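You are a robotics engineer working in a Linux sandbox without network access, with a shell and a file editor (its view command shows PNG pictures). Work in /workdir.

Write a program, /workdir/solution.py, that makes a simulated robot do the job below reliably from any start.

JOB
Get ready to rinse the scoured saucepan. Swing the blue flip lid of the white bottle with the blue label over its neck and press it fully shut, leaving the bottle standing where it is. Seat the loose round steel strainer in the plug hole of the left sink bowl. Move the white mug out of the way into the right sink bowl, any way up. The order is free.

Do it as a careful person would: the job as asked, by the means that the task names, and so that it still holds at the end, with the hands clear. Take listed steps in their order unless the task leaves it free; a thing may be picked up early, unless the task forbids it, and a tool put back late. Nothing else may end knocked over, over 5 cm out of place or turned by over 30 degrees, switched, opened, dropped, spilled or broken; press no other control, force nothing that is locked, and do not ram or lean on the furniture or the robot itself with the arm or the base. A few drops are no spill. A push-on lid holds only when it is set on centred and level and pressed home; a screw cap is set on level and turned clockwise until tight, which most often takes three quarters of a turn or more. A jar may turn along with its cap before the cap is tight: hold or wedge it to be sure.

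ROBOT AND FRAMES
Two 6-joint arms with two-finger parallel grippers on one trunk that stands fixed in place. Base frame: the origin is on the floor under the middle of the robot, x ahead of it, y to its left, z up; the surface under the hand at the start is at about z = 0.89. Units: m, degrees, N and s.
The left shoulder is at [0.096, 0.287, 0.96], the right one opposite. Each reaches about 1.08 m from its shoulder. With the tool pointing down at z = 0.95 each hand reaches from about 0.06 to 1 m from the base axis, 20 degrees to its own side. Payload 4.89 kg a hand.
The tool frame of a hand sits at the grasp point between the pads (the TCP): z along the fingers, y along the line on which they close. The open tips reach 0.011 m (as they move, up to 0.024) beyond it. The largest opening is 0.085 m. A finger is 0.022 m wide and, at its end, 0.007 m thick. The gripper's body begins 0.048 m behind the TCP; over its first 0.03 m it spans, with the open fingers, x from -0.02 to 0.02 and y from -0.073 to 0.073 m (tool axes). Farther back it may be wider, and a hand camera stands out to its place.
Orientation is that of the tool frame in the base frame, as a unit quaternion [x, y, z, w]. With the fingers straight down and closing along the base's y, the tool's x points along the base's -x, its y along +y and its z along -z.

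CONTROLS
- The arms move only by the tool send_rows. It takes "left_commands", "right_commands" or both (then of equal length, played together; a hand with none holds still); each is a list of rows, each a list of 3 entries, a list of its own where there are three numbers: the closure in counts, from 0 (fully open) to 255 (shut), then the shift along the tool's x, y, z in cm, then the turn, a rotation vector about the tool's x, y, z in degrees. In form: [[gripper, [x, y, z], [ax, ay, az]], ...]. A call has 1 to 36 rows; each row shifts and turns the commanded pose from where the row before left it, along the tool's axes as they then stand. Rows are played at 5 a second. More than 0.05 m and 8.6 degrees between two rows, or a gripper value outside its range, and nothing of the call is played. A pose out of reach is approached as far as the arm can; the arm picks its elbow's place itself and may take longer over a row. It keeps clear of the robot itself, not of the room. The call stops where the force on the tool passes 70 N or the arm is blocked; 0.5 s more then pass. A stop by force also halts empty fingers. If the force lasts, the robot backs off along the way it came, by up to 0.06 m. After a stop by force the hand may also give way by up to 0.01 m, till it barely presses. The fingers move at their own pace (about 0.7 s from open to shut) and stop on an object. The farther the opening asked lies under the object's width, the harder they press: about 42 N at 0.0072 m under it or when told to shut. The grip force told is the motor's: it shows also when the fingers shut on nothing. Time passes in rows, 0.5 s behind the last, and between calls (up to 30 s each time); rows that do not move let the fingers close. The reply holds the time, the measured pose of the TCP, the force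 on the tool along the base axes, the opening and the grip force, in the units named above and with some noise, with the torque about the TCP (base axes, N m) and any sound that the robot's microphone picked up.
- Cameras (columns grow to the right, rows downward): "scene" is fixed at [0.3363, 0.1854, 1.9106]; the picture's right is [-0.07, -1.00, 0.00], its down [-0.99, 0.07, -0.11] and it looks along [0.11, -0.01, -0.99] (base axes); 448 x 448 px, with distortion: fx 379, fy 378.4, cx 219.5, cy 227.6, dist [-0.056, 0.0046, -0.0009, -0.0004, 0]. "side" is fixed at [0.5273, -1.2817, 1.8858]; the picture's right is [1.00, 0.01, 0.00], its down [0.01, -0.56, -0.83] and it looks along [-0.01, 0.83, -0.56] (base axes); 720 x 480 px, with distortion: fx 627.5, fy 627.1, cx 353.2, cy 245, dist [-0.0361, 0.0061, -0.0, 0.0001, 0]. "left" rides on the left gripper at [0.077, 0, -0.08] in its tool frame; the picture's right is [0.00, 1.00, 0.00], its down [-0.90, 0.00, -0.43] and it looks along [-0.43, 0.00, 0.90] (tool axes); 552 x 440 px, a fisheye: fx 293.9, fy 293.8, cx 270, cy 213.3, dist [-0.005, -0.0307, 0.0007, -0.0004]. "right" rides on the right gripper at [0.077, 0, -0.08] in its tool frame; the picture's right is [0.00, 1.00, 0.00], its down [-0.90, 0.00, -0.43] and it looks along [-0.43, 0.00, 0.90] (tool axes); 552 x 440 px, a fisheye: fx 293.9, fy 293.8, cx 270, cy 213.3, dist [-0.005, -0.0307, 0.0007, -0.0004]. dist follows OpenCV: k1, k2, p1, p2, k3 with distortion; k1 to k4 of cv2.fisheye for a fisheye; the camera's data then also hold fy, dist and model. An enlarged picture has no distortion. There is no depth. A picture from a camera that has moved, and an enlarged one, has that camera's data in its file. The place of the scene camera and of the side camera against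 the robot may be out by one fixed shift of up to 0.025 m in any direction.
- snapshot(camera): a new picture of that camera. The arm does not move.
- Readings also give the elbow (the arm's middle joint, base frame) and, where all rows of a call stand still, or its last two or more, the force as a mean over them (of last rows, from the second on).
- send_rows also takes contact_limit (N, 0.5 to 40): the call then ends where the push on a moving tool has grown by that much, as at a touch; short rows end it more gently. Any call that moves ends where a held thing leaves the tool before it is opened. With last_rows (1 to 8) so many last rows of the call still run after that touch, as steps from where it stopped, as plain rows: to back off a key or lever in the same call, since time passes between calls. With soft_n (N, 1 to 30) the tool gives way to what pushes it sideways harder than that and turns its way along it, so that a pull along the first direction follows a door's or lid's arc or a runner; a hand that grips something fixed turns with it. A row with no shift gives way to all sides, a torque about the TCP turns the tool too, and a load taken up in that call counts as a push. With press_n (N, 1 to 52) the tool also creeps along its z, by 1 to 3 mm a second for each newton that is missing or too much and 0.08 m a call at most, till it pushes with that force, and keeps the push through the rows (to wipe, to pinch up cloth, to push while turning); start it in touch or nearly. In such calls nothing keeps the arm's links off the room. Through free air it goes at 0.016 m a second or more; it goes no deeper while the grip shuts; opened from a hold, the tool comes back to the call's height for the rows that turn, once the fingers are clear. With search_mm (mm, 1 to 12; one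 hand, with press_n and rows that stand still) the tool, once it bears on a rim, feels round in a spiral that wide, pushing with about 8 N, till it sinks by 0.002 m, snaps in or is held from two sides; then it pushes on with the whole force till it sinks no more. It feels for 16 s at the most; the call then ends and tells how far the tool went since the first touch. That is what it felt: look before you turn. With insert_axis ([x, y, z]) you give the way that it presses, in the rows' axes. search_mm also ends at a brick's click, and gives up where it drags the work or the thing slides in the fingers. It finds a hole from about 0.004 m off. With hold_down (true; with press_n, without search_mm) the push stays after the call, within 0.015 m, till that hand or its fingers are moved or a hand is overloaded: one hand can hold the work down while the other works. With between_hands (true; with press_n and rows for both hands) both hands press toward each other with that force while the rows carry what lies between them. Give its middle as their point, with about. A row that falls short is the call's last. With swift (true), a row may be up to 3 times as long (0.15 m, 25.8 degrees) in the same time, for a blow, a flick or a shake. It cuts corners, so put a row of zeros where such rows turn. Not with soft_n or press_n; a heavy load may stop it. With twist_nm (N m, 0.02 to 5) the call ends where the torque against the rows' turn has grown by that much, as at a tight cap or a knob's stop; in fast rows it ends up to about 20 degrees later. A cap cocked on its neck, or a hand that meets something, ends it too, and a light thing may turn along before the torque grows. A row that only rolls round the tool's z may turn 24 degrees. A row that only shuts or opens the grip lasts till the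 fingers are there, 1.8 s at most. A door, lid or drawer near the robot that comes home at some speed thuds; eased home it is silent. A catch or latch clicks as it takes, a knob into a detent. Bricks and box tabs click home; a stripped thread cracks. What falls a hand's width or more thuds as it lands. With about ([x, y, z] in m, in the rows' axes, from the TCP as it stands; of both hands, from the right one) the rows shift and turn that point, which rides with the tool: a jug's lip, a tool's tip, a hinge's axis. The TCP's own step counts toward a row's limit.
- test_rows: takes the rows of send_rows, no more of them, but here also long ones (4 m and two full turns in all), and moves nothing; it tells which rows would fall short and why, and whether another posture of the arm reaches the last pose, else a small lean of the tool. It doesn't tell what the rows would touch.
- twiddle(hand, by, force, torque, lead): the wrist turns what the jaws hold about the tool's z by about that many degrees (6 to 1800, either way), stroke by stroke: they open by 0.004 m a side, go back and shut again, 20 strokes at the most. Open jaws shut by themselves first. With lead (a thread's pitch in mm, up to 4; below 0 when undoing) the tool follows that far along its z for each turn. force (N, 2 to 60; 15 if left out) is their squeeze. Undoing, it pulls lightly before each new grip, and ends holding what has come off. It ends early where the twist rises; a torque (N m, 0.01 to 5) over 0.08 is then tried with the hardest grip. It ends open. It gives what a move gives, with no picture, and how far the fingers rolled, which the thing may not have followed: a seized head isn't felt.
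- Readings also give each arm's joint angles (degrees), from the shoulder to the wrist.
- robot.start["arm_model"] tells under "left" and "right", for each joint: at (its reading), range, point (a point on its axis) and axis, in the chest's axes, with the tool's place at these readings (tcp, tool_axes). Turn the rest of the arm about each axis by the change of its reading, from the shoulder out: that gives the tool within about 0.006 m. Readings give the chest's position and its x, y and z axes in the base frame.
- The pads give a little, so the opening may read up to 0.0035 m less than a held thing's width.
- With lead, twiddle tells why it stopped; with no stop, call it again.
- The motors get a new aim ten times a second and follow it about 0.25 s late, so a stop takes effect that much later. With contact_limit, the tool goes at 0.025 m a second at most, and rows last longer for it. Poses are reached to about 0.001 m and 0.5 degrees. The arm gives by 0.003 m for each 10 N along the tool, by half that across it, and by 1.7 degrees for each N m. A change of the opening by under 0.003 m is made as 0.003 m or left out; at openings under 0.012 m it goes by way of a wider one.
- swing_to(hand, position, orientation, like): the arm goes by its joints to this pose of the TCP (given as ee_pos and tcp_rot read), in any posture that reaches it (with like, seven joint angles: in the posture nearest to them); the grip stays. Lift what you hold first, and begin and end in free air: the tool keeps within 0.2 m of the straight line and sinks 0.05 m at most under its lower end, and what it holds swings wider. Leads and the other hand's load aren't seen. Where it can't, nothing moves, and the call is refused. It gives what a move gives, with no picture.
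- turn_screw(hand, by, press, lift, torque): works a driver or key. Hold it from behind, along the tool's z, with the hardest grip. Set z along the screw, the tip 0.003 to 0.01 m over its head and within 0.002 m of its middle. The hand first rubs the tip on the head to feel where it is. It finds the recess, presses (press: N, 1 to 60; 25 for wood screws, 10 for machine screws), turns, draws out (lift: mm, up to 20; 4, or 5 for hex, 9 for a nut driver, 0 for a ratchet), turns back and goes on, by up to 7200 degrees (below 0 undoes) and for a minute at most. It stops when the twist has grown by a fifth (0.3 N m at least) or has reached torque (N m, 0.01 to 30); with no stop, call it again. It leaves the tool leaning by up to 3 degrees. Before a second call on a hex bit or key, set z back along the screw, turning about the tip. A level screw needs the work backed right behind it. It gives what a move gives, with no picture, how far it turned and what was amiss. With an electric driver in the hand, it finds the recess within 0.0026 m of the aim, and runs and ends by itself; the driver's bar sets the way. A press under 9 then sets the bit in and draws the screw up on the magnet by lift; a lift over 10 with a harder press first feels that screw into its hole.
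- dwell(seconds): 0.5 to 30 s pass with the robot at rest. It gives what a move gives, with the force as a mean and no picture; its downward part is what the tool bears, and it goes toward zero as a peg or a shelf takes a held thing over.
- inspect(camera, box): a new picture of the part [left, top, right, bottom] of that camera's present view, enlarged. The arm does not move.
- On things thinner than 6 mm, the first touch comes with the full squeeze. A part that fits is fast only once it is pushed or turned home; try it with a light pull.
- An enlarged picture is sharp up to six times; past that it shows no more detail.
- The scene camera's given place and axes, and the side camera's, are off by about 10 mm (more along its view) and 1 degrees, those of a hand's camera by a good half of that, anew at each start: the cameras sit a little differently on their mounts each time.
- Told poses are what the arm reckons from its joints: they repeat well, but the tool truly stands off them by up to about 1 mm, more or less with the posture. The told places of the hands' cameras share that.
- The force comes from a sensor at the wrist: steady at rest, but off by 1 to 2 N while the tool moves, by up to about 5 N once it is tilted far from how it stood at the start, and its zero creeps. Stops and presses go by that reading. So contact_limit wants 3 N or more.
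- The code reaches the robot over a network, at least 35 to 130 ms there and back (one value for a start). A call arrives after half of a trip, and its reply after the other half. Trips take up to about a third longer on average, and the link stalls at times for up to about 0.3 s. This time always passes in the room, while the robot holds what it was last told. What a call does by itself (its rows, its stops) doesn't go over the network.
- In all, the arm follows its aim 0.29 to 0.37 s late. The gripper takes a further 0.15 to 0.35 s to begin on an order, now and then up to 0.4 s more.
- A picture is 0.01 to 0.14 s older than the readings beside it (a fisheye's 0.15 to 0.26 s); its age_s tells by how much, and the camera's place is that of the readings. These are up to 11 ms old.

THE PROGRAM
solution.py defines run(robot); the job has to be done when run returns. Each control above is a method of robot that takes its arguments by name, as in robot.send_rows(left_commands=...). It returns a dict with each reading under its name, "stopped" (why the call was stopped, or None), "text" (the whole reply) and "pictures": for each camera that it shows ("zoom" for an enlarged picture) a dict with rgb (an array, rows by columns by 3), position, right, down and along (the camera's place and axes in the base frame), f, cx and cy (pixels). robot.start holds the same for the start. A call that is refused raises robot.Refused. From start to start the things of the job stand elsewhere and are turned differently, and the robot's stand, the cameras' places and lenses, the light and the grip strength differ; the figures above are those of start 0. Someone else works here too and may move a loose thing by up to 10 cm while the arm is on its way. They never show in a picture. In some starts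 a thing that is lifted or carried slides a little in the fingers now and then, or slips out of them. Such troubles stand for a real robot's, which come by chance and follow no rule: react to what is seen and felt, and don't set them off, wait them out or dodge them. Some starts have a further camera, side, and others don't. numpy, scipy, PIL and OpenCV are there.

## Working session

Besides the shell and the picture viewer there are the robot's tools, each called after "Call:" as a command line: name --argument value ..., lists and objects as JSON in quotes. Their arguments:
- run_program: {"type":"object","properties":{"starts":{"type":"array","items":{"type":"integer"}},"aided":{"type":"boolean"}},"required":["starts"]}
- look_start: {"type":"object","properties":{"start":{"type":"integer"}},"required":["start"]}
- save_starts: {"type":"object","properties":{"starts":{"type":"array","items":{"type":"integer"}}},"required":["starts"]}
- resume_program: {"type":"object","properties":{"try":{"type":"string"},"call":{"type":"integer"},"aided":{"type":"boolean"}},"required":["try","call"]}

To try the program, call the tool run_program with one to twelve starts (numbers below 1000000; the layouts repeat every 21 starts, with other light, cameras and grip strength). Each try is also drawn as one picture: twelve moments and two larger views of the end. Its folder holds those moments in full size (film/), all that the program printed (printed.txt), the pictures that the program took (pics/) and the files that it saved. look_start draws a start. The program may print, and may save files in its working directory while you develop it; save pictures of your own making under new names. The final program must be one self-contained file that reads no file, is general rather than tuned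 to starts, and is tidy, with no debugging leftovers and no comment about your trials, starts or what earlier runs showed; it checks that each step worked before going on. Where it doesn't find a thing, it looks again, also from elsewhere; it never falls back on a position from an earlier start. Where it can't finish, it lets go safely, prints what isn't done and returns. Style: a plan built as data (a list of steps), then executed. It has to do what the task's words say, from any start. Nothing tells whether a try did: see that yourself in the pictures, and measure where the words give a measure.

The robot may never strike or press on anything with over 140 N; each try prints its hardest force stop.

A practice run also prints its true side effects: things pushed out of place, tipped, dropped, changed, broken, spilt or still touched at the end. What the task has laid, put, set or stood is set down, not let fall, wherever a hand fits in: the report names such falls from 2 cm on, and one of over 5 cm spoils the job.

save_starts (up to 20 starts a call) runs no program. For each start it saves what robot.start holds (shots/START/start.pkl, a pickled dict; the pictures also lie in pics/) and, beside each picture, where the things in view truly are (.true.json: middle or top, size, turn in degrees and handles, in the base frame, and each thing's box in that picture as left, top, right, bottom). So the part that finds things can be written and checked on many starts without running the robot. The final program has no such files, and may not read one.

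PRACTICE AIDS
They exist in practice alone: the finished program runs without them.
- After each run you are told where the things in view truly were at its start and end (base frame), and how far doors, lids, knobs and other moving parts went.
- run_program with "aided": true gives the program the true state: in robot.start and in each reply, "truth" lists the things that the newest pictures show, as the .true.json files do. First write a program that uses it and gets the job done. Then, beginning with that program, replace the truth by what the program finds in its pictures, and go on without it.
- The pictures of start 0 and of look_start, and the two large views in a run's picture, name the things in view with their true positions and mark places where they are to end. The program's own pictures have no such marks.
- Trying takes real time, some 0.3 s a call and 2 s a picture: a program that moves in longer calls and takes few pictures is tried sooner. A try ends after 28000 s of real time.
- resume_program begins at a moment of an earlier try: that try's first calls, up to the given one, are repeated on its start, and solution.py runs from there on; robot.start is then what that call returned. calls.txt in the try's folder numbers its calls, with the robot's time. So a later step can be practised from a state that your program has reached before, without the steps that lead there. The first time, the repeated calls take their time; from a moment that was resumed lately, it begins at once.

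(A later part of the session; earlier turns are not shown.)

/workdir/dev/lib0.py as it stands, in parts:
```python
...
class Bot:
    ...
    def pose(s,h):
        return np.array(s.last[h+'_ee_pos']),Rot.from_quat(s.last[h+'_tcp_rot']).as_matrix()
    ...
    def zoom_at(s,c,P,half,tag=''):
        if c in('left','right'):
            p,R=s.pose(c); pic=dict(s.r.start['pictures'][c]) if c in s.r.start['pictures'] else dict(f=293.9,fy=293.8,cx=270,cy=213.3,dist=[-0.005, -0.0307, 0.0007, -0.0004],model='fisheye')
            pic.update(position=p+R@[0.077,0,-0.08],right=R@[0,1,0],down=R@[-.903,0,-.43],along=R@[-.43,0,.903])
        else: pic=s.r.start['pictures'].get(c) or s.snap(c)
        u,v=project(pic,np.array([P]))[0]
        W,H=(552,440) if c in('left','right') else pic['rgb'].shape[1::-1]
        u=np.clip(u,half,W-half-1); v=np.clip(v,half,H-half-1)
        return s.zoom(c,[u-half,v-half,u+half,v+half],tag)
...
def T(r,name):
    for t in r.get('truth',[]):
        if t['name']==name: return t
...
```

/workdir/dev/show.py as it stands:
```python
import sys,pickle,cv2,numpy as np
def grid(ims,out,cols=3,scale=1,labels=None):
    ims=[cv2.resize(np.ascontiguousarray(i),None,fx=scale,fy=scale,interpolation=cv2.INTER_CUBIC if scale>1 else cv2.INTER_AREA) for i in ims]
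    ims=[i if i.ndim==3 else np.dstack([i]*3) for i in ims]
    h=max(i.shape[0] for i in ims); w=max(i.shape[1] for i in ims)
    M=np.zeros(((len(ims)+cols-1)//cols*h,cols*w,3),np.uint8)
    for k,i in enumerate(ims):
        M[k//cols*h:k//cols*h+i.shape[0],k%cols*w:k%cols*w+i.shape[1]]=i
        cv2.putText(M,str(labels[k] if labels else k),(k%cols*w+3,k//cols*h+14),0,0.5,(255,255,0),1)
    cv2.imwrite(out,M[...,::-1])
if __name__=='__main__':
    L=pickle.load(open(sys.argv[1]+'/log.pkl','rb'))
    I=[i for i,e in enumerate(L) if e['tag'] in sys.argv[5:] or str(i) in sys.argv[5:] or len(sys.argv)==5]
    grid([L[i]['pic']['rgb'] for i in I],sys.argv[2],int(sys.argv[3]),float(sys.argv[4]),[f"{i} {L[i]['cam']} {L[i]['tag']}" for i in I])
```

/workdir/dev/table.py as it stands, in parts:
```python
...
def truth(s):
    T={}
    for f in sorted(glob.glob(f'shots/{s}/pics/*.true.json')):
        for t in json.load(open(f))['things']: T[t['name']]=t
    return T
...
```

View /workdir/dev/a.png

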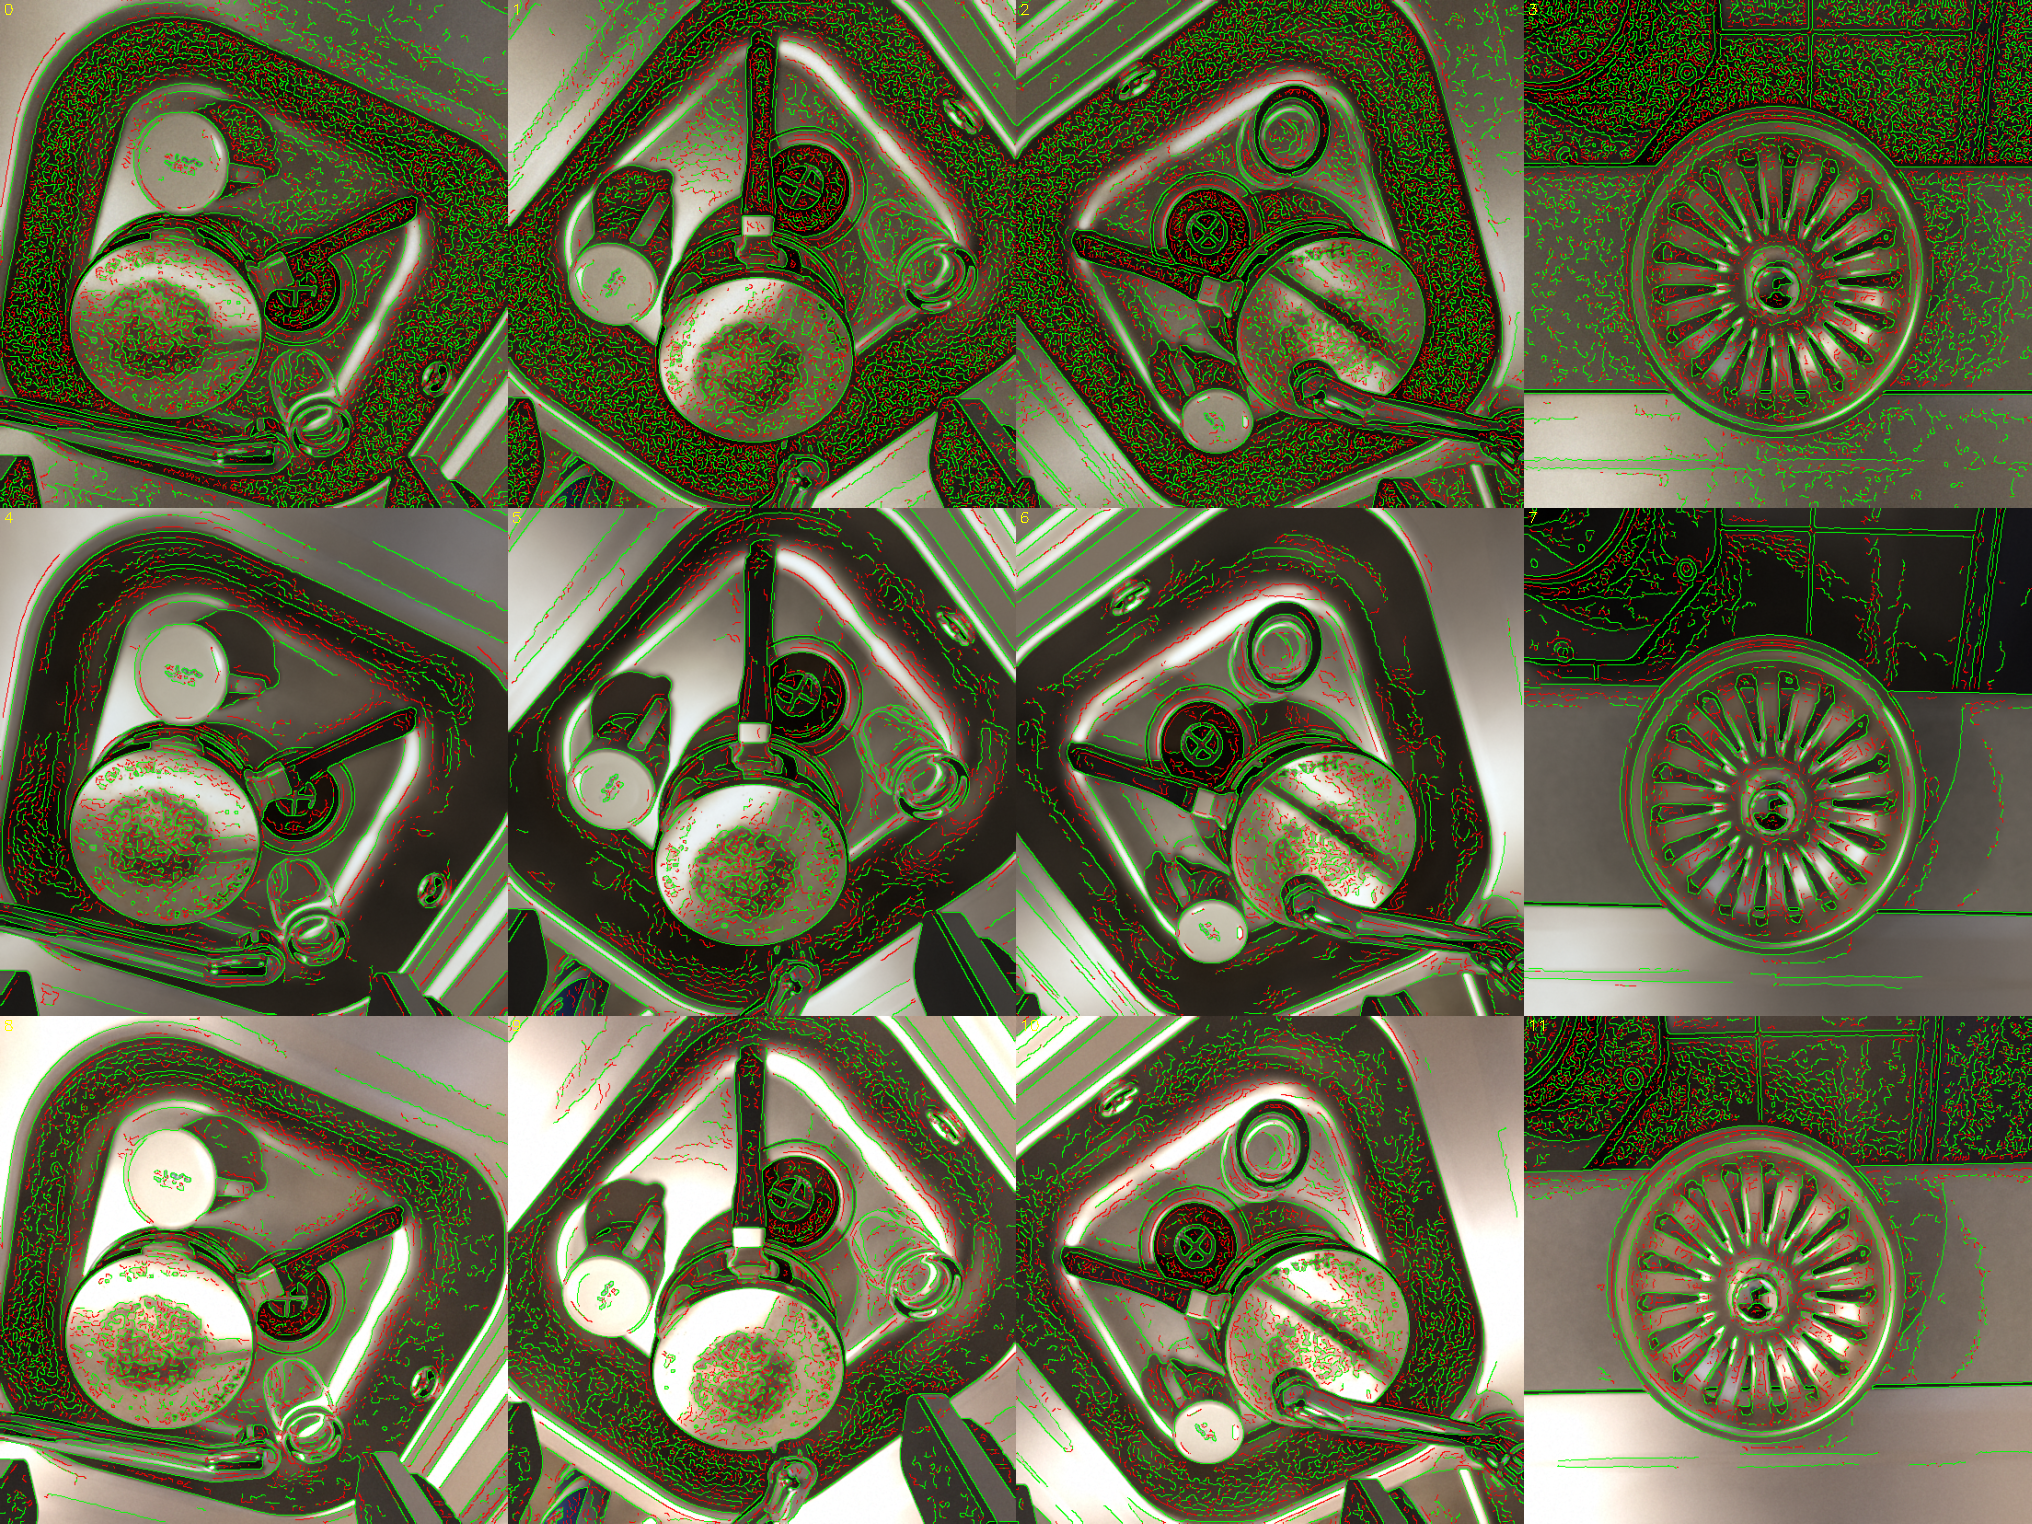

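```bash
cd /workdir && mkdir -p dev/src && cat > dev/src/10_vision.py <<'E'
def unit(vectors):
    return vectors / (np.linalg.norm(vectors, axis=-1, keepdims=True) + 1e-12)


def heading(degrees):
    """Level unit vectors at these azimuths."""
    angle = np.radians(degrees)
    return np.stack([np.cos(angle), np.sin(angle), np.zeros_like(angle)], -1)


def azimuth(vector):
    return np.degrees(np.arctan2(vector[..., 1], vector[..., 0]))


def lattice(*axes):
    """Every combination of the values, one to a row."""
    return np.stack(np.meshgrid(*axes, indexing="ij"), -1).reshape(-1, len(axes)).astype(float)


def brightness(rgb):
    return rgb.mean(-1)


def blueness(rgb):
    return 255 * np.clip((rgb[..., 2] - rgb[..., 0]) / (rgb[..., 2] + rgb[..., 0] + 20) * 3, 0, 1)


class View:
    """A picture of the hand camera that tells how well an outline in space lies on its edges."""

    DIRECTIONS = 12

    def __init__(self, picture, mount, channel=brightness):
        self.picture = picture
        self.shade = cv2.GaussianBlur(channel(picture["rgb"].astype(np.float32)), (0, 0), 1.2)
        self.remount(mount)

    def remount(self, mount):
        """Correct the told place of the camera by a shift and a turn in its own axes."""
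        axes = np.array([self.picture[key] for key in ("right", "down", "along")]).T
        self.position = self.picture["position"] + axes @ mount[:3]
        self.axes = axes @ Rotation.from_rotvec(mount[3:]).as_matrix()

    def pixels(self, points):
        return project(self.picture, (points - self.position) @ self.axes)

    def read(self, image, pixels, *layer):
        """The image's values at the pixels, NaN outside of it."""
        height, width = image.shape[-2:]
        u, v = np.rint(np.moveaxis(pixels, -1, 0)).astype(int)
        inside = (u >= 0) & (u < width) & (v >= 0) & (v < height)
        return np.where(inside, image[(*layer, v * inside, u * inside)], np.nan)

    def shades(self, points):
        return self.read(self.shade, self.pixels(points))

    @cached_property
    def edge_distance(self):
        """For each direction, the distance in pixels to the nearest sharp edge that runs that way."""
        dx, dy = (cv2.Sobel(self.shade, cv2.CV_32F, *order, scale=8) for order in ((1, 0), (0, 1)))
        slope = np.hypot(dx, dy)
        floor = max(35.0, 220 * float(np.percentile(np.abs(cv2.Laplacian(self.shade, cv2.CV_32F)), 45)))
        edges = cv2.Canny(dx.astype(np.int16), dy.astype(np.int16), floor, 2 * floor, L2gradient=True) > 0
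        edges &= slope > 1.2 * cv2.GaussianBlur(slope, (0, 0), 3)
        direction = np.arctan2(dx, -dy) / np.pi * self.DIRECTIONS
        layers = [edges & ((direction - k + 1) % self.DIRECTIONS < 2) for k in range(self.DIRECTIONS)]
        return np.array([cv2.distanceTransform((~layer).astype(np.uint8), cv2.DIST_L2, 3) for layer in layers])

    def match(self, points, tangents, tolerance):
        """Per point, up to 1 on an edge along its tangent; edges across it count against it."""
        pixels = self.pixels(points)
        run = self.pixels(points + 0.001 * tangents) - pixels
        direction = np.rint(np.arctan2(run[..., 1], run[..., 0]) / np.pi * self.DIRECTIONS).astype(int)
        reach = np.maximum(2.0, tolerance * self.picture["f"] / np.linalg.norm(points - self.position, axis=-1))
        along, across = (np.fmax(0, 1 - (np.minimum(self.read(self.edge_distance, pixels, k % self.DIRECTIONS), reach) / reach) ** 2)
                         for k in (direction, direction + self.DIRECTIONS // 2))
        return along - 0.5 * across


def project(lens, points):
    """Pixels of points that are given in the camera's axes."""
    if lens.get("model") == "fisheye":
        radius = np.hypot(points[..., 0], points[..., 1]) + 1e-9
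        angle = np.minimum(np.arctan2(radius, points[..., 2]), 1.45)
        scale = angle * np.polyval([*lens["dist"][::-1], 1], angle ** 2) / radius
    else:
        scale = 1 / np.maximum(points[..., 2], 1e-3)
    return points[..., :2] * scale[..., None] * [lens["f"], lens.get("fy", lens["f"])] + [lens["cx"], lens["cy"]]


def score(shape, poses, views, tolerance):
    """The share of a shape's outline that lies on edges, for each pose."""
    total = np.zeros(len(poses))
    for first in range(0, len(poses), 2000):
        for view in views:
            points, tangents, weights = shape(poses[first:first + 2000], view.position)
            total[first:first + 2000] += (view.match(points, tangents, tolerance) * weights).sum(1) / weights.sum(1)
    return total / len(views)


def fit(shape, views, guesses, spread, coarse=0.005, fine=0.001, keep=30):
    """Climb from the most promising guesses to the pose whose outline matches best; gives it and its score."""
    random = np.random.default_rng(0)
    poses, marks = guesses, score(shape, guesses, views, coarse)
    rounds = 14
    for tolerance, width, count in zip(np.geomspace(coarse, fine, rounds), np.geomspace(1, 0.15 * fine / coarse, rounds),
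                                       np.geomspace(keep, 1.5, rounds).astype(int)):
        parents = poses[np.argsort(-marks)[:count]]
        steps = random.normal(size=(len(parents), max(30, 200 // len(parents)), poses.shape[1])) * spread * width
        steps[:, 0] = 0
        brood = parents[:, None] + steps
        marks = score(shape, brood.reshape(-1, poses.shape[1]), views, tolerance).reshape(brood.shape[:2])
        poses, marks = brood[np.arange(len(brood)), marks.argmax(1)], marks.max(1)
    return poses[marks.argmax()], marks.max()


def spokes(axes, count):
    """Unit vectors all round each axis."""
    first = unit(np.cross(axes, [0.36, 0.48, 0.8]))[:, None]
    circle = heading(np.arange(count) * 360 / count)
    return first * circle[:, :1] + np.cross(axes[:, None], first) * circle[:, 1:2]


def ring(centres, axes, radius, count=32, weight=1.0):
    axes = np.broadcast_to(axes, centres.shape)
    out = spokes(axes, count)
    return centres[:, None] + radius * out, np.cross(axes[:, None], out), np.full(out.shape[:2], weight)


def line(starts, ends, count=8, weight=1.0):
    points = starts[:, None] + np.linspace(0, 1, count)[:, None] * (ends - starts)[:, None]
    return points, np.broadcast_to(unit(ends - starts)[:, None], points.shape), np.ones(points.shape[:2]) * weight


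def joined(*outlines):
    return tuple(np.concatenate(parts, 1) for parts in zip(*outlines))


def drum(centres, axes, radius, length, eye, behind=1.0):
    """What the eye sees of a cylinder's edges; all but the near end weigh `behind`."""
    sight = unit(eye - centres)
    near = axes * np.where((axes * sight).sum(1, keepdims=True) < 0, -length / 2, length / 2)
    far_points, far_tangents, _ = ring(centres - near, axes, radius)
    visible = ((far_points - (centres - near)[:, None]) * (eye - far_points)).sum(-1) > 0
    side = radius * unit(np.cross(axes, sight))
    weight = behind * visible.any(1, keepdims=True) * np.linalg.norm(np.cross(near, sight), axis=1, keepdims=True) / radius
    return joined(ring(centres + near, axes, radius), (far_points, far_tangents, behind * visible),
                  *(line(centres + way * side - 0.85 * near, centres + way * side + 0.85 * near, 8, weight) for way in (1, -1)))
E
cat > dev/src/00_head.py <<'E'
from functools import cached_property

import cv2
import numpy as np
from scipy.optimize import least_squares
from scipy.spatial.transform import Rotation

UP = np.array([0.0, 0.0, 1.0])
FLOOR_Z = 0.773
E
cat > dev/v1.py <<'E'
import sys,time; sys.path.insert(0,'dev')
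from show import *
exec(open('dev/src/00_head.py').read()+open('dev/src/10_vision.py').read())
np.set_printoptions(precision=4,suppress=True,linewidth=170)
def hole(p,eye): return ring(p[:,:3],UP,0.0412,48)
def draw(v,shape,p,im=None,col=(255,0,255)):
    im=v.picture['rgb'].copy() if im is None else im
    P,_,w=shape(p[None],v.position)
    for u in v.pixels(P[0][w[0]>0]): cv2.circle(im,tuple(np.rint(u).astype(int).tolist()),1,col,-1)
    return im
SH={9:(0,0),13:(0,0),14:(-.05,.05),17:(0,0),21:(0,0),22:(-.05,0)}
if __name__=='__main__':
  ims=[]; M={}
  for s in SH:
    L=pickle.load(open(f'runs/012_start{s}/log.pkl','rb')); sh=np.r_[SH[s],0]
    t=time.time(); obs=[]
    x=np.r_[np.zeros(6),sh[:2]+[.584,-.111],sh[:2]+[.584,.385]]
    for use in(((1,0),(3,0),(5,0),(7,0)),((0,0),(11,1),(12,1))):
      for i,k in use:
        v=View(L[i]['pic'],x[:6]); g=np.arange(-.03,.031,.003)
        p,m=fit(hole,[v],lattice(g,g,[0])+[*x[6+2*k:8+2*k],FLOOR_Z],[.002,.002,.006])
        obs.append((v,k,v.pixels(ring(p[None],UP,0.0412,8)[0][0]),m))
      def res(x):
        o=[x[:3]/0.007*0.3,x[3:6]/0.012*0.3]
        for v,k,uv,m in obs:
            v.remount(x[:6]); c=np.r_[x[6+2*k:8+2*k],FLOOR_Z]
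            o.append(((v.pixels(ring(c[None],UP,0.0412,8)[0][0])-uv)*np.linalg.norm(c-v.position)/v.picture['f']*1000/8**.5).ravel())
        return np.concatenate(o)
      r=least_squares(res,x,x_scale=0.001); x=r.x
      print(s,x[:3]*1000,np.degrees(x[3:6]),x[6:]-np.r_[sh[:2],sh[:2]],np.round([o[3] for o in obs],2),np.linalg.norm(r.fun[6:].reshape(-1,16),axis=1).round(1),round(time.time()-t,1))
    M[s]=x
    if s in(17,13):
      for i in(10,11,12,15):
        v=View(L[i]['pic'],x[:6]); im=v.picture['rgb'].copy(); im[v.edge_distance.min(0)==0]=(0,255,0); ims.append(im)
  print(np.sqrt(np.diag(np.linalg.inv(r.jac.T@r.jac)))*0.3*1000)
  pickle.dump(M,open('dev/M.pkl','wb')); grid(ims,'dev/a.png',4,0.85)
E
python3 dev/v1.py
```

```text
9 [-3.891  -0.7509  2.1776] [-0.2766 -0.5128  0.0809] [ 0.5832 -0.1119  0.584   0.385 ] [0.99 0.99 0.98 0.97] [0.2 0.3 0.3 0.2] 0.7
9 [-2.1235 -0.5223  1.8531] [-0.2939 -0.6828 -0.1317] [ 0.5832 -0.1118  0.5831  0.3838] [0.99 0.99 0.98 0.97 0.93 0.68 0.73] [0.5 0.3 0.4 0.3 0.9 0.4 0.4] 1.1
13 [ 1.6976 -2.4069  0.106 ] [-0.0508  0.1038 -0.7793] [ 0.5802 -0.1099  0.584   0.385 ] [0.99 0.98 0.97 0.98] [0.7 0.7 0.7 0.7] 0.5
13 [ 2.9711 -3.0385 -0.1955] [-0.1622 -0.0094 -0.9819] [ 0.5801 -0.1099  0.5802  0.3845] [0.99 0.98 0.97 0.98 0.97 0.67 0.7 ] [0.7 0.8 0.8 0.8 1.1 0.7 0.5] 0.9
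14 [  0.2408  -1.2495 -19.107 ] [-0.0507 -0.0991 -0.0632] [ 0.5838 -0.1109  0.584   0.385 ] [0.99 0.97 0.98 0.97] [0.1 0.3 0.1 0.1] 0.5
14 [  2.8617  -1.0802 -19.4166] [-0.0878 -0.3495 -0.3535] [ 0.5837 -0.1108  0.5834  0.3849] [0.99 0.97 0.98 0.97 0.96 0.67 0.73] [0.5 0.3 0.6 0.3 1.4 0.4 0.5] 0.9
17 [1.5233 0.1354 5.9004] [ 0.2161 -0.3243  0.0417] [ 0.5832 -0.1124  0.584   0.385 ] [0.98 0.96 0.97 0.97] [0.2 0.2 0.2 0.2] 0.6
17 [2.5495 1.2934 5.6042] [ 0.3    -0.3894 -0.2233] [ 0.5833 -0.1123  0.5845  0.3847] [0.98 0.96 0.97 0.97 0.96 0.67 0.69] [0.7 0.3 0.4 0.4 1.2 0.5 1. ] 0.9
21 [ 4.9791  4.7766 -1.7626] [0.0804 0.3559 0.7655] [ 0.5843 -0.1106  0.584   0.385 ] [0.99 0.96 0.97 0.98] [0.6 0.6 0.5 0.5] 0.5
21 [ 4.567   5.2623 -2.0754] [0.105  0.4321 0.6441] [ 0.5844 -0.1105  0.5844  0.3854] [0.99 0.96 0.97 0.98 0.99 0.65 0.69] [0.7 0.6 0.6 0.5 1.3 0.6 0.7] 0.9
22 [-2.0502 -0.1836  0.1139] [-0.3927  0.0258 -0.0968] [ 0.5815 -0.1103  0.584   0.385 ] [0.99 0.97 0.98 0.99] [0.1 0.2 0.2 0.1] 0.5
22 [-2.3756 -0.3841  0.1979] [-0.4441  0.1073 -0.2525] [ 0.5815 -0.1102  0.582   0.3846] [0.99 0.97 0.98 0.99 0.99 0.67 0.77] [0.4 0.3 0.4 0.3 1.2 0.8 0.6] 0.9
[1.0941 1.597  0.4888 3.456  2.2638 1.0011 0.1792 0.1635 0.2403 0.2223]
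```

View /workdir/dev/a.png

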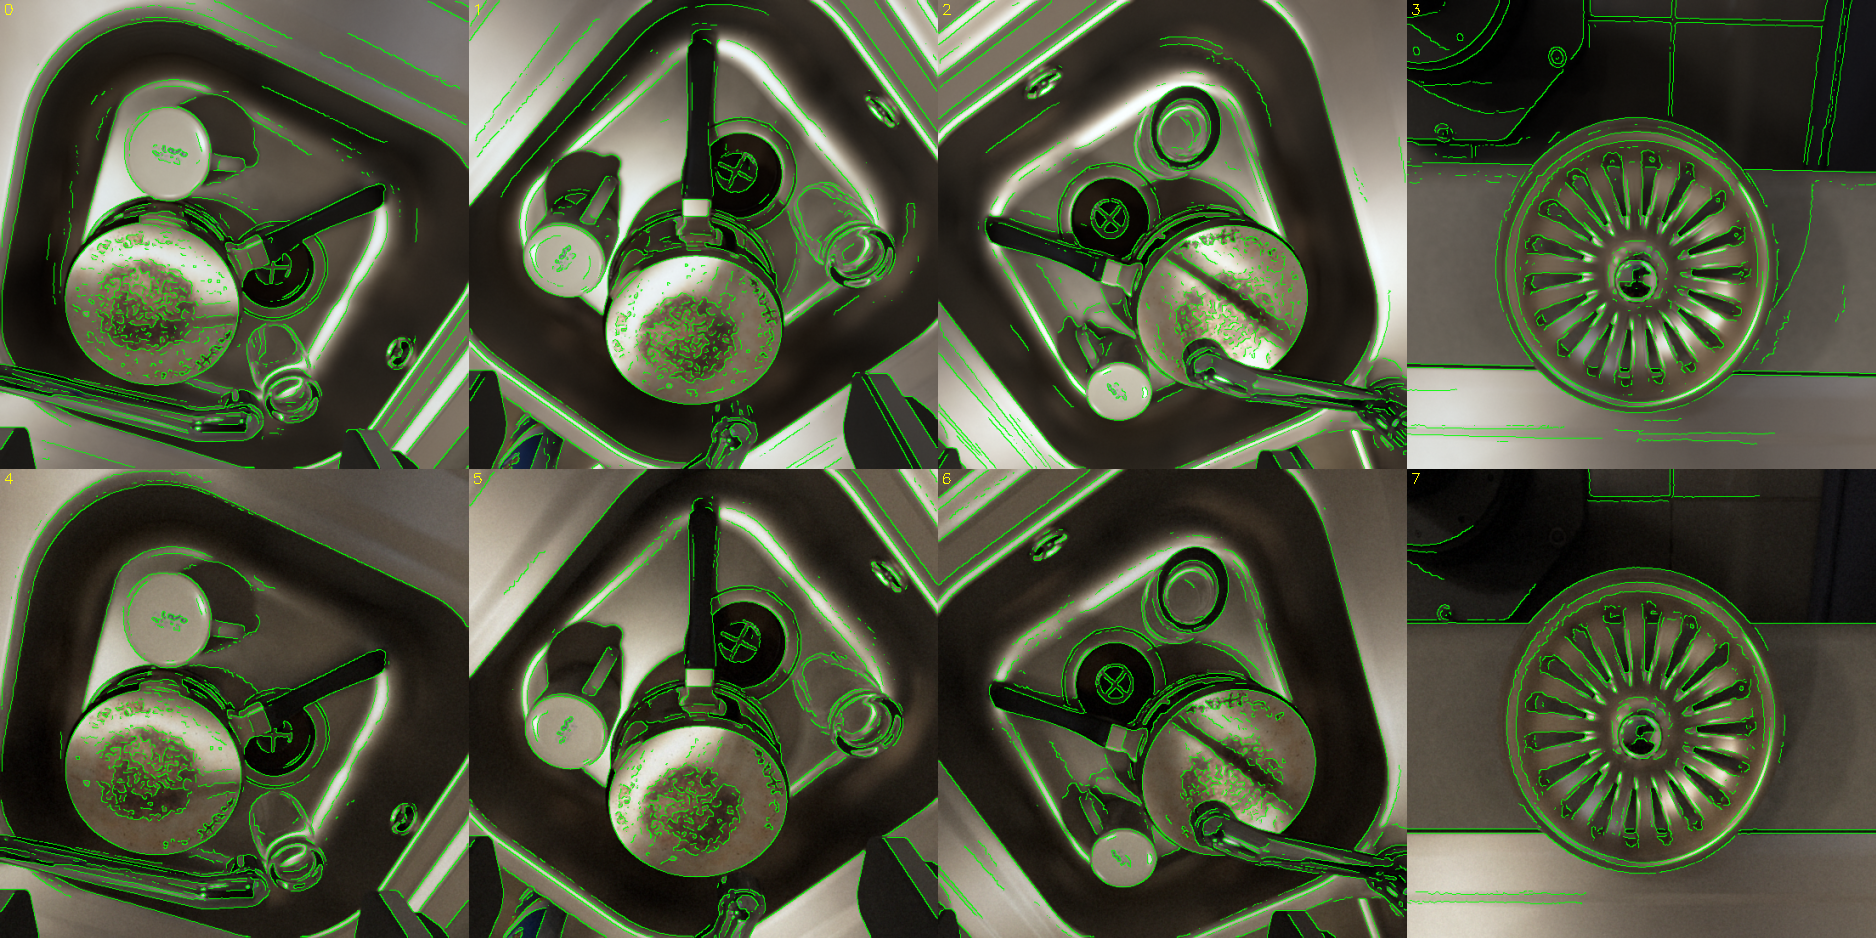

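```bash
cd /workdir && python3 - <<'E'
s=open('dev/src/10_vision.py').read()
s=s.replace('''by a shift and a turn in its own axes."""''','''by a shift and a turn in its own axes, and its focal length."""''').replace("Rotation.from_rotvec(mount[3:]).as_matrix()","Rotation.from_rotvec(mount[3:6]).as_matrix() * [1 + mount[6], 1 + mount[6], 1]")
open('dev/src/10_vision.py','w').write(s)
s=open('dev/v1.py').read()
s=s.replace('np.zeros(6)','np.zeros(7)').replace('x[:6]','x[:7]').replace('6+2*k:8+2*k','7+2*k:9+2*k').replace('x[6:]-','round(x[6],4),x[7:]-').replace('x[3:6]/0.012*0.3','x[3:7]/0.012*0.3').replace('r.fun[6:]','r.fun[7:]').replace('((0,0),(11,1),(12,1))','((11,1),(12,1)),((0,0),)')
open('dev/v1.py','w').write(s)
E
python3 dev/v1.py; python3 - <<'E'
import pickle,numpy as np
for s in (9,13,14,17,21,22):
    L=pickle.load(open(f'/workdir/runs/012_start{s}/log.pkl','rb'))
    print(s,{k:v for k,v in L[0]['pic'].items() if k in('f','fy','cx','cy','dist')},L[0]['pic']['rgb'].shape,{k:v for k,v in L[1]['pic'].items() if k in('f','fy','cx','cy','dist')},L[1]['pic']['rgb'].shape)
E
```

```text
9 [-4.023  -0.7295  1.378 ] [-0.2729 -0.493   0.0798] 0.0021 [ 0.5832 -0.1119  0.584   0.385 ] [0.99 0.99 0.98 0.97] [0.2 0.3 0.3 0.2] 0.6
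9 [-2.5121  0.2372  0.6261] [-0.1841 -0.6634 -0.0167] 0.0028 [ 0.5832 -0.1119  0.5832  0.3839] [0.99 0.99 0.98 0.97 0.68 0.73] [0.3 0.3 0.3 0.3 0.4 0.6] 0.9
9 [-1.1274 -0.2653 -1.8293] [-0.2683 -0.7968 -0.1536] 0.0084 [ 0.5831 -0.1118  0.5832  0.3839] [0.99 0.99 0.98 0.97 0.68 0.73 0.93] [0.4 0.4 0.4 0.4 0.4 0.6 0.9] 1.0
13 [ 2.1515 -2.5119  3.03  ] [-0.0652  0.0403 -0.7752] -0.0074 [ 0.5802 -0.11    0.584   0.385 ] [0.99 0.98 0.97 0.98] [0.7 0.7 0.7 0.7] 0.5
13 [ 3.1211 -1.8338  2.1811] [-0.0062 -0.0763 -0.8333] -0.0068 [ 0.5802 -0.11    0.5803  0.3846] [0.99 0.98 0.97 0.98 0.67 0.7 ] [0.7 0.8 0.6 0.6 0.6 0.5] 0.7
13 [ 3.4426 -2.5027 -1.6061] [-0.1002 -0.071  -0.9633] 0.003 [ 0.5802 -0.1099  0.5803  0.3846] [0.99 0.98 0.97 0.98 0.67 0.7  0.99] [0.7 0.8 0.8 0.7 0.6 0.5 1.2] 0.9
14 [  1.103   -1.4394 -13.4235] [-0.0765 -0.2192 -0.0546] -0.0139 [ 0.5838 -0.111   0.584   0.385 ] [0.99 0.97 0.98 0.97] [0.2 0.2 0.1 0.1] 0.5
14 [  1.637   -0.3521 -14.4467] [ 0.0267 -0.2793 -0.1169] -0.0126 [ 0.5839 -0.1109  0.5834  0.385 ] [0.99 0.97 0.98 0.97 0.67 0.73] [0.1 0.2 0.1 0.2 0.3 0.5] 0.7
14 [  1.6997  -1.1732 -19.3391] [-0.08   -0.2331 -0.2414] 0.0 [ 0.5838 -0.1109  0.5834  0.3849] [0.99 0.97 0.98 0.97 0.67 0.73 0.97] [0.4 0.2 0.4 0.2 0.4 0.5 1.2] 0.9
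17 [1.2189 0.1935 3.8432] [ 0.223  -0.2793  0.0387] 0.0053 [ 0.5832 -0.1124  0.584   0.385 ] [0.98 0.96 0.97 0.97] [0.2 0.2 0.2 0.1] 0.5
17 [2.3879 2.0501 2.2207] [ 0.4007 -0.4143 -0.0782] 0.0073 [ 0.5833 -0.1124  0.5846  0.3847] [0.98 0.96 0.97 0.97 0.67 0.69] [0.2 0.3 0.3 0.3 0.6 0.9] 0.8
17 [ 3.3458  1.4354 -1.752 ] [ 0.3008 -0.4806 -0.2402] 0.0172 [ 0.5833 -0.1123  0.5847  0.3846] [0.98 0.96 0.97 0.97 0.67 0.69 0.96] [0.5 0.4 0.4 0.3 0.6 0.9 1.2] 0.9
21 [ 4.9993  4.7708 -1.6259] [0.0796 0.3532 0.7658] -0.0003 [ 0.5843 -0.1106  0.584   0.385 ] [0.99 0.96 0.97 0.98] [0.6 0.6 0.5 0.5] 0.5
21 [ 4.9991  5.9813 -3.2217] [0.1949 0.3455 0.7233] 0.002 [ 0.5844 -0.1106  0.5842  0.3856] [0.99 0.96 0.97 0.98 0.65 0.68] [0.6 0.6 0.6 0.6 0.4 0.6] 0.7
21 [ 4.9017  5.554  -5.0423] [0.1417 0.3751 0.6856] 0.0068 [ 0.5844 -0.1106  0.5842  0.3856] [0.99 0.96 0.97 0.98 0.65 0.68 0.98] [0.6 0.6 0.6 0.5 0.4 0.6 1. ] 0.9
22 [-1.9751 -0.1977  0.5829] [-0.3952  0.0152 -0.0962] -0.0012 [ 0.5815 -0.1103  0.584   0.385 ] [0.99 0.97 0.98 0.99] [0.1 0.2 0.1 0.1] 0.5
22 [-2.1589 -0.0394 -0.3646] [-0.3912  0.0173 -0.0811] -0.0004 [ 0.5816 -0.1104  0.5821  0.3848] [0.99 0.97 0.98 0.99 0.67 0.77] [0.2 0.2 0.2 0.2 0.7 0.4] 0.8
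22 [-1.8564 -0.4801 -5.7153] [-0.4556  0.043  -0.2582] 0.0138 [ 0.5815 -0.1102  0.5821  0.3847] [0.99 0.97 0.98 0.99 0.67 0.77 0.99] [0.3 0.3 0.4 0.3 0.8 0.5 1.2] 0.9
[1.1489 1.6019 3.0038 3.4235 2.3613 0.9929 6.8994 0.1774 0.1623 0.2417 0.2206]
9 {'f': 293.9, 'cx': 270.0, 'cy': 213.3, 'fy': 293.8, 'dist': array([-0.005 , -0.0307,  0.0007, -0.0004])} (440, 552, 3) {'f': 1356.6, 'cx': 52.3, 'cy': 264.6} (552, 552, 3)
13 {'f': 293.9, 'cx': 270.0, 'cy': 213.3, 'fy': 293.8, 'dist': array([-0.005 , -0.0307,  0.0007, -0.0004])} (440, 552, 3) {'f': 1358.1, 'cx': 52.4, 'cy': 274.9} (552, 552, 3)
14 {'f': 293.9, 'cx': 270.0, 'cy': 213.3, 'fy': 293.8, 'dist': array([-0.005 , -0.0307,  0.0007, -0.0004])} (440, 552, 3) {'f': 1356.6, 'cx': 52.3, 'cy': 264.6} (552, 552, 3)
17 {'f': 293.9, 'cx': 270.0, 'cy': 213.3, 'fy': 293.8, 'dist': array([-0.005 , -0.0307,  0.0007, -0.0004])} (440, 552, 3) {'f': 1358.1, 'cx': 57.1, 'cy': 264.9} (552, 552, 3)
21 {'f': 293.9, 'cx': 270.0, 'cy': 213.3, 'fy': 293.8, 'dist': array([-0.005 , -0.0307,  0.0007, -0.0004])} (440, 552, 3) {'f': 1355.1, 'cx': 47.3, 'cy': 264.9} (552, 552, 3)
22 {'f': 293.9, 'cx': 270.0, 'cy': 213.3, 'fy': 293.8, 'dist': array([-0.005 , -0.0307,  0.0007, -0.0004])} (440, 552, 3) {'f': 1358.1, 'cx': 57.1, 'cy': 264.9} (552, 552, 3)
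```

```bash
cd /workdir && python3 - <<'E'
s=open('dev/src/10_vision.py').read()
s=s.replace(''', and its focal length."""''','''."""''').replace("Rotation.from_rotvec(mount[3:6]).as_matrix() * [1 + mount[6], 1 + mount[6], 1]","Rotation.from_rotvec(mount[3:6]).as_matrix()")
open('dev/src/10_vision.py','w').write(s)
E
cat > dev/v2.py <<'E'
from v1 import *
def calib(L,sh):
    obs=[]; x=np.r_[np.zeros(6),sh[:2]+[.584,-.111],sh[:2]+[.584,.385]]
    for use in(((1,0),(3,0),(5,0),(7,0)),((11,1),(12,1))):
      for i,k in use:
        v=View(L[i]['pic'],x[:6]); g=np.arange(-.03,.031,.003)
        p,m=fit(hole,[v],lattice(g,g,[0])+[*x[6+2*k:8+2*k],FLOOR_Z],[.002,.002,.006])
        obs.append((v,k,(p-v.position)@v.axes,m))
      def res(x):
        o=[x[:3]/0.007*0.3,x[3:6]/0.012*0.3]
        for v,k,q,m in obs:
            v.remount(x[:6]); d=(np.r_[x[6+2*k:8+2*k],FLOOR_Z]-v.position)@v.axes-q; u=unit(q)
            o.append((d-0.9*(d@u)*u)*1000)
        return np.concatenate(o)
      r=least_squares(res,x,x_scale=0.001); x=r.x
    return x,np.linalg.norm(r.fun[6:].reshape(-1,3),axis=1).round(1)
if __name__=='__main__':
  from table import truth
  M={}
  for s in SH:
    L=pickle.load(open(f'runs/012_start{s}/log.pkl','rb')); sh=np.r_[SH[s],0]
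    x,r=calib(L,sh); M[s]=x; print(s,x[:3]*1000,np.degrees(x[3:6]),'holes',((x[6:]-np.r_[sh[:2],sh[:2]]-[.5838,-.111,.5838,.385])*1000).round(1),r)
    V=[View(e['pic'],x) for e in L]; K=[View(e['pic'],x,blueness) for e in L]
    S=np.r_[truth(s)['sink strainer']['centre'][:2],.918]
    for n,vs,c,rad in(('mug',[V[i] for i in(8,10,11,12)],sh+[.5133,.2425,.853],.0338),('cap',[V[i] for i in(2,4,6)],sh+[.64,.02,.975],.02),('str',V[14:17],S,.0369),('strfar',[V[i] for i in(0,9,13)],S,.0369)):
        g=np.arange(-.004,.0041,.002)
        p,m=fit(lambda p,e:ring(p[:,:3],UP,p[:,3,None,None],64),vs,lattice(g,g,g,[0])+[*c,rad],[.001,.001,.001,.0005],0.002,0.0005)
        print('    ',n,((p[:3]-c)*1000).round(1),round(p[3]*1000,1),round(m,2),'each',[((fit(lambda q,e:ring(q,UP,p[3],64),[v],p[None,:3],[.001,.001,0],0.002,.0005)[0]-c)[:2]*1000).round(1).tolist() for v in vs])
  pickle.dump(M,open('dev/M.pkl','wb'))
E
python3 dev/v2.py
```

```text
9 [-2.1014 -0.0102  1.4812] [-0.213  -0.7412  0.0358] holes [-0.6 -1.  -0.7 -1.1] [0.1 0.3 0.2 0.2 0.4 0.4]
     mug [-0.2 -1.8  1.3] 33.5 0.81 each [[-0.4, -1.8], [-0.2, -1.0], [0.1, -1.9], [0.2, -2.0]]
     cap [-0.2 -0.8  5.3] 19.9 0.75 each [[-0.1, -0.9], [-1.3, -0.7], [-0.2, -0.9]]
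     str [-0.  -1.   4.4] 35.2 0.72 each [[-0.5, -1.2], [0.1, -0.8], [-0.1, -1.0]]
     strfar [-1.5 -2.   0.9] 37.8 0.81 each [[-1.6, -2.2], [-0.5, -1.3], [-1.2, -1.9]]
13 [ 2.7462 -1.3024 -0.4887] [ 0.0463  0.0223 -1.0194] holes [-3.5  1.2 -3.7 -0.2] [0.2 0.3 0.1 0.2 0.6 0.6]
     mug [-2.2 -0.9  2.1] 33.6 0.82 each [[-2.4, -1.3], [-1.8, -0.1], [-2.1, -0.8], [-2.4, -1.3]]
     cap [-2.  -0.8  3.4] 19.4 0.61 each [[-1.5, -0.8], [-2.2, -0.7], [-3.3, -0.7]]
     str [-1.6 -0.4  1.1] 36.1 0.6 each [[-1.0, -1.2], [-1.6, -0.1], [-2.2, -0.5]]
     strfar [-3.1 -0.7  2.7] 38.3 0.83 each [[-3.1, -0.7], [-3.1, -0.7], [-3.4, -1.2]]
14 [  0.9815   0.1834 -19.557 ] [ 0.0883 -0.1753 -0.1633] holes [ 0.1  0.2 -0.4  0.1] [0.1 0.3 0.1 0.2 0.4 0.5]
     mug [-0. -1. -1.] 33.5 0.86 each [[0.1, -0.9], [-0.1, -0.8], [0.6, -1.4], [0.1, -1.1]]
     cap [ 0.  -0.1  2.8] 20.0 0.71 each [[-0.1, -0.1], [-1.3, 0.0], [0.4, -0.1]]
     str [-0.2 -0.6 -0.9] 36.1 0.76 each [[-0.2, -0.3], [-0.3, -0.7], [0.0, -0.4]]
     strfar [-0.8 -1.4  0.9] 38.1 0.81 each [[-0.8, -1.1], [0.3, -1.1], [-1.2, -1.1]]
17 [2.8794 2.7568 5.0636] [ 0.4865 -0.4875 -0.0899] holes [-0.5 -1.4  0.9 -0.4] [0.2 0.2 0.3 0.4 0.6 0.8]
     mug [ 0.4 -1.7  0.5] 33.7 0.79 each [[0.1, -1.9], [0.1, -1.2], [1.0, -1.5], [0.8, -1.6]]
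     cap [-0.9  0.1  1.1] 20.3 0.5 each [[1.4, -3.0], [-0.7, 0.1], [-1.2, -0.1]]
     str [ 0.7 -0.6  2.5] 34.8 0.56 each [[0.7, -0.6], [1.0, -0.4], [-0.0, 0.1]]
     strfar [-0.3 -1.1  0.7] 38.3 0.83 each [[-0.6, -0.4], [-0.3, -1.1], [-0.3, -1.1]]
21 [ 5.4672  6.3991 -2.5261] [0.2479 0.2658 0.8119] holes [0.5 0.3 0.5 0.6] [0.2 0.1 0.4 0.4 0.5 0.7]
     mug [ 0.6 -0.4  1.5] 33.5 0.81 each [[0.4, -0.5], [1.0, 0.4], [1.5, -0.1], [0.6, -1.0]]
     cap [ 0.9 -0.1  8.5] 18.9 0.64 each [[0.9, -0.1], [1.0, 1.1], [-0.3, 0.0]]
     str [-0.8  0.   4.5] 36.6 0.63 each [[-0.7, 0.0], [-1.1, 0.4], [0.3, 0.3]]
     strfar [-0.4 -0.3  3.2] 37.8 0.81 each [[-0.5, -0.3], [0.2, -0.7], [-0.3, -0.1]]
22 [-2.1966  0.3129 -0.629 ] [-0.355   0.0301 -0.1178] holes [-2.2  0.7 -1.7 -0.2] [0.2 0.1 0.2 0.2 0.6 0.3]
     mug [-1.7 -0.7  2.5] 33.5 0.79 each [[-1.8, -0.9], [-1.1, -0.3], [-1.1, -0.6], [-0.8, -1.5]]
     cap [-1.  -0.   6.5] 19.2 0.64 each [[-0.8, -0.2], [-1.5, 1.1], [-1.9, 0.3]]
     str [-0.8  0.3  2.8] 35.5 0.59 each [[-0.5, -0.3], [-0.7, 0.8], [-1.8, 0.2]]
     strfar [-1.7 -0.5  2.3] 38.0 0.68 each [[-2.2, -0.3], [-1.9, -0.9], [-1.7, -0.5]]
```

```bash
cd /workdir && cat > dev/v3.py <<'E'
from v1 import *
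M=pickle.load(open('dev/M.pkl','rb'))
def lid(p,eye):
    top,back,a=p[:,:3],heading(p[:,3]),np.radians(p[:,4:5])
    rc,hc,rl,t,hx,hz,gap=[p[:,5+i:6+i] for i in range(7)]
    out=-back*np.cos(a)+UP*np.sin(a); nrm=back*np.sin(a)+UP*np.cos(a)
    hinge=top+hx*back+hz*UP
    def dr(c,ax,r,l):
        P,T,W=drum(c,ax,0.02,l,eye); d=P-c[:,None]; ax=np.broadcast_to(ax,c.shape)[:,None]; h=(d*ax).sum(-1,keepdims=True)*ax
        W[:,:32]*=((d-h)*(eye-P)).sum(-1)[:,:32]<0
        return c[:,None]+h+(d-h)*r[:,None]/0.02,T,W
    return joined(dr(top-UP*hc/2,UP,rc,hc),dr(hinge+hx*out+(gap+t/2)*nrm,nrm,rl,t))
ims=[]
for s in SH:
    L=pickle.load(open(f'runs/012_start{s}/log.pkl','rb')); sh=np.r_[SH[s],0]; x=M[s]
    K=[View(L[i]['pic'],x,blueness) for i in(2,4,6)]
    p=np.r_[sh+[.64,.02,.978],0,120,.02,.016,.02,.009,.02,.002,-.002]
    for k in range(4): p,m=fit(lid,K,p[None],[.001,.001,.001,2,2,.0003,.001,.0003,.001,0.0003,0,.0005],0.003/(1+k),0.0006)
    print(s,p[:3]-sh,p[3:5].round(1),(p[5:]*1000).round(1),round(m,2))
    if s in(14,21): ims+=[draw(v,lid,p) for v in K]+[K[1].shade.astype(np.uint8)]
grid(ims,'dev/a.png',4,0.85)
E
python3 dev/v3.py
```

```text
9 [0.6398 0.0194 0.981 ] [ -0.1 119.7] [19.3 14.6 19.5  9.1 19.8  2.  -1.7] 0.75
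13 [0.6373 0.0196 0.9769] [ -0.1 120.2] [20.  12.3 19.9  9.3 20.5  2.  -2.6] 0.53
14 [0.6401 0.02   0.9777] [  0.1 119.2] [19.9 12.7 19.8  9.2 20.3  2.  -1.9] 0.71
17 [0.64   0.0195 0.9786] [  0.4 120.9] [19.5 15.6 19.7  8.8 19.9  2.  -2.2] 0.43
21 [0.6408 0.0202 0.9824] [  0.4 121.2] [19.4 13.6 19.5  8.6 20.2  2.  -2.5] 0.61
22 [0.6387 0.0202 0.9801] [  0.8 121.5] [19.8 13.1 19.9  8.4 20.6  2.  -2.6] 0.59
```

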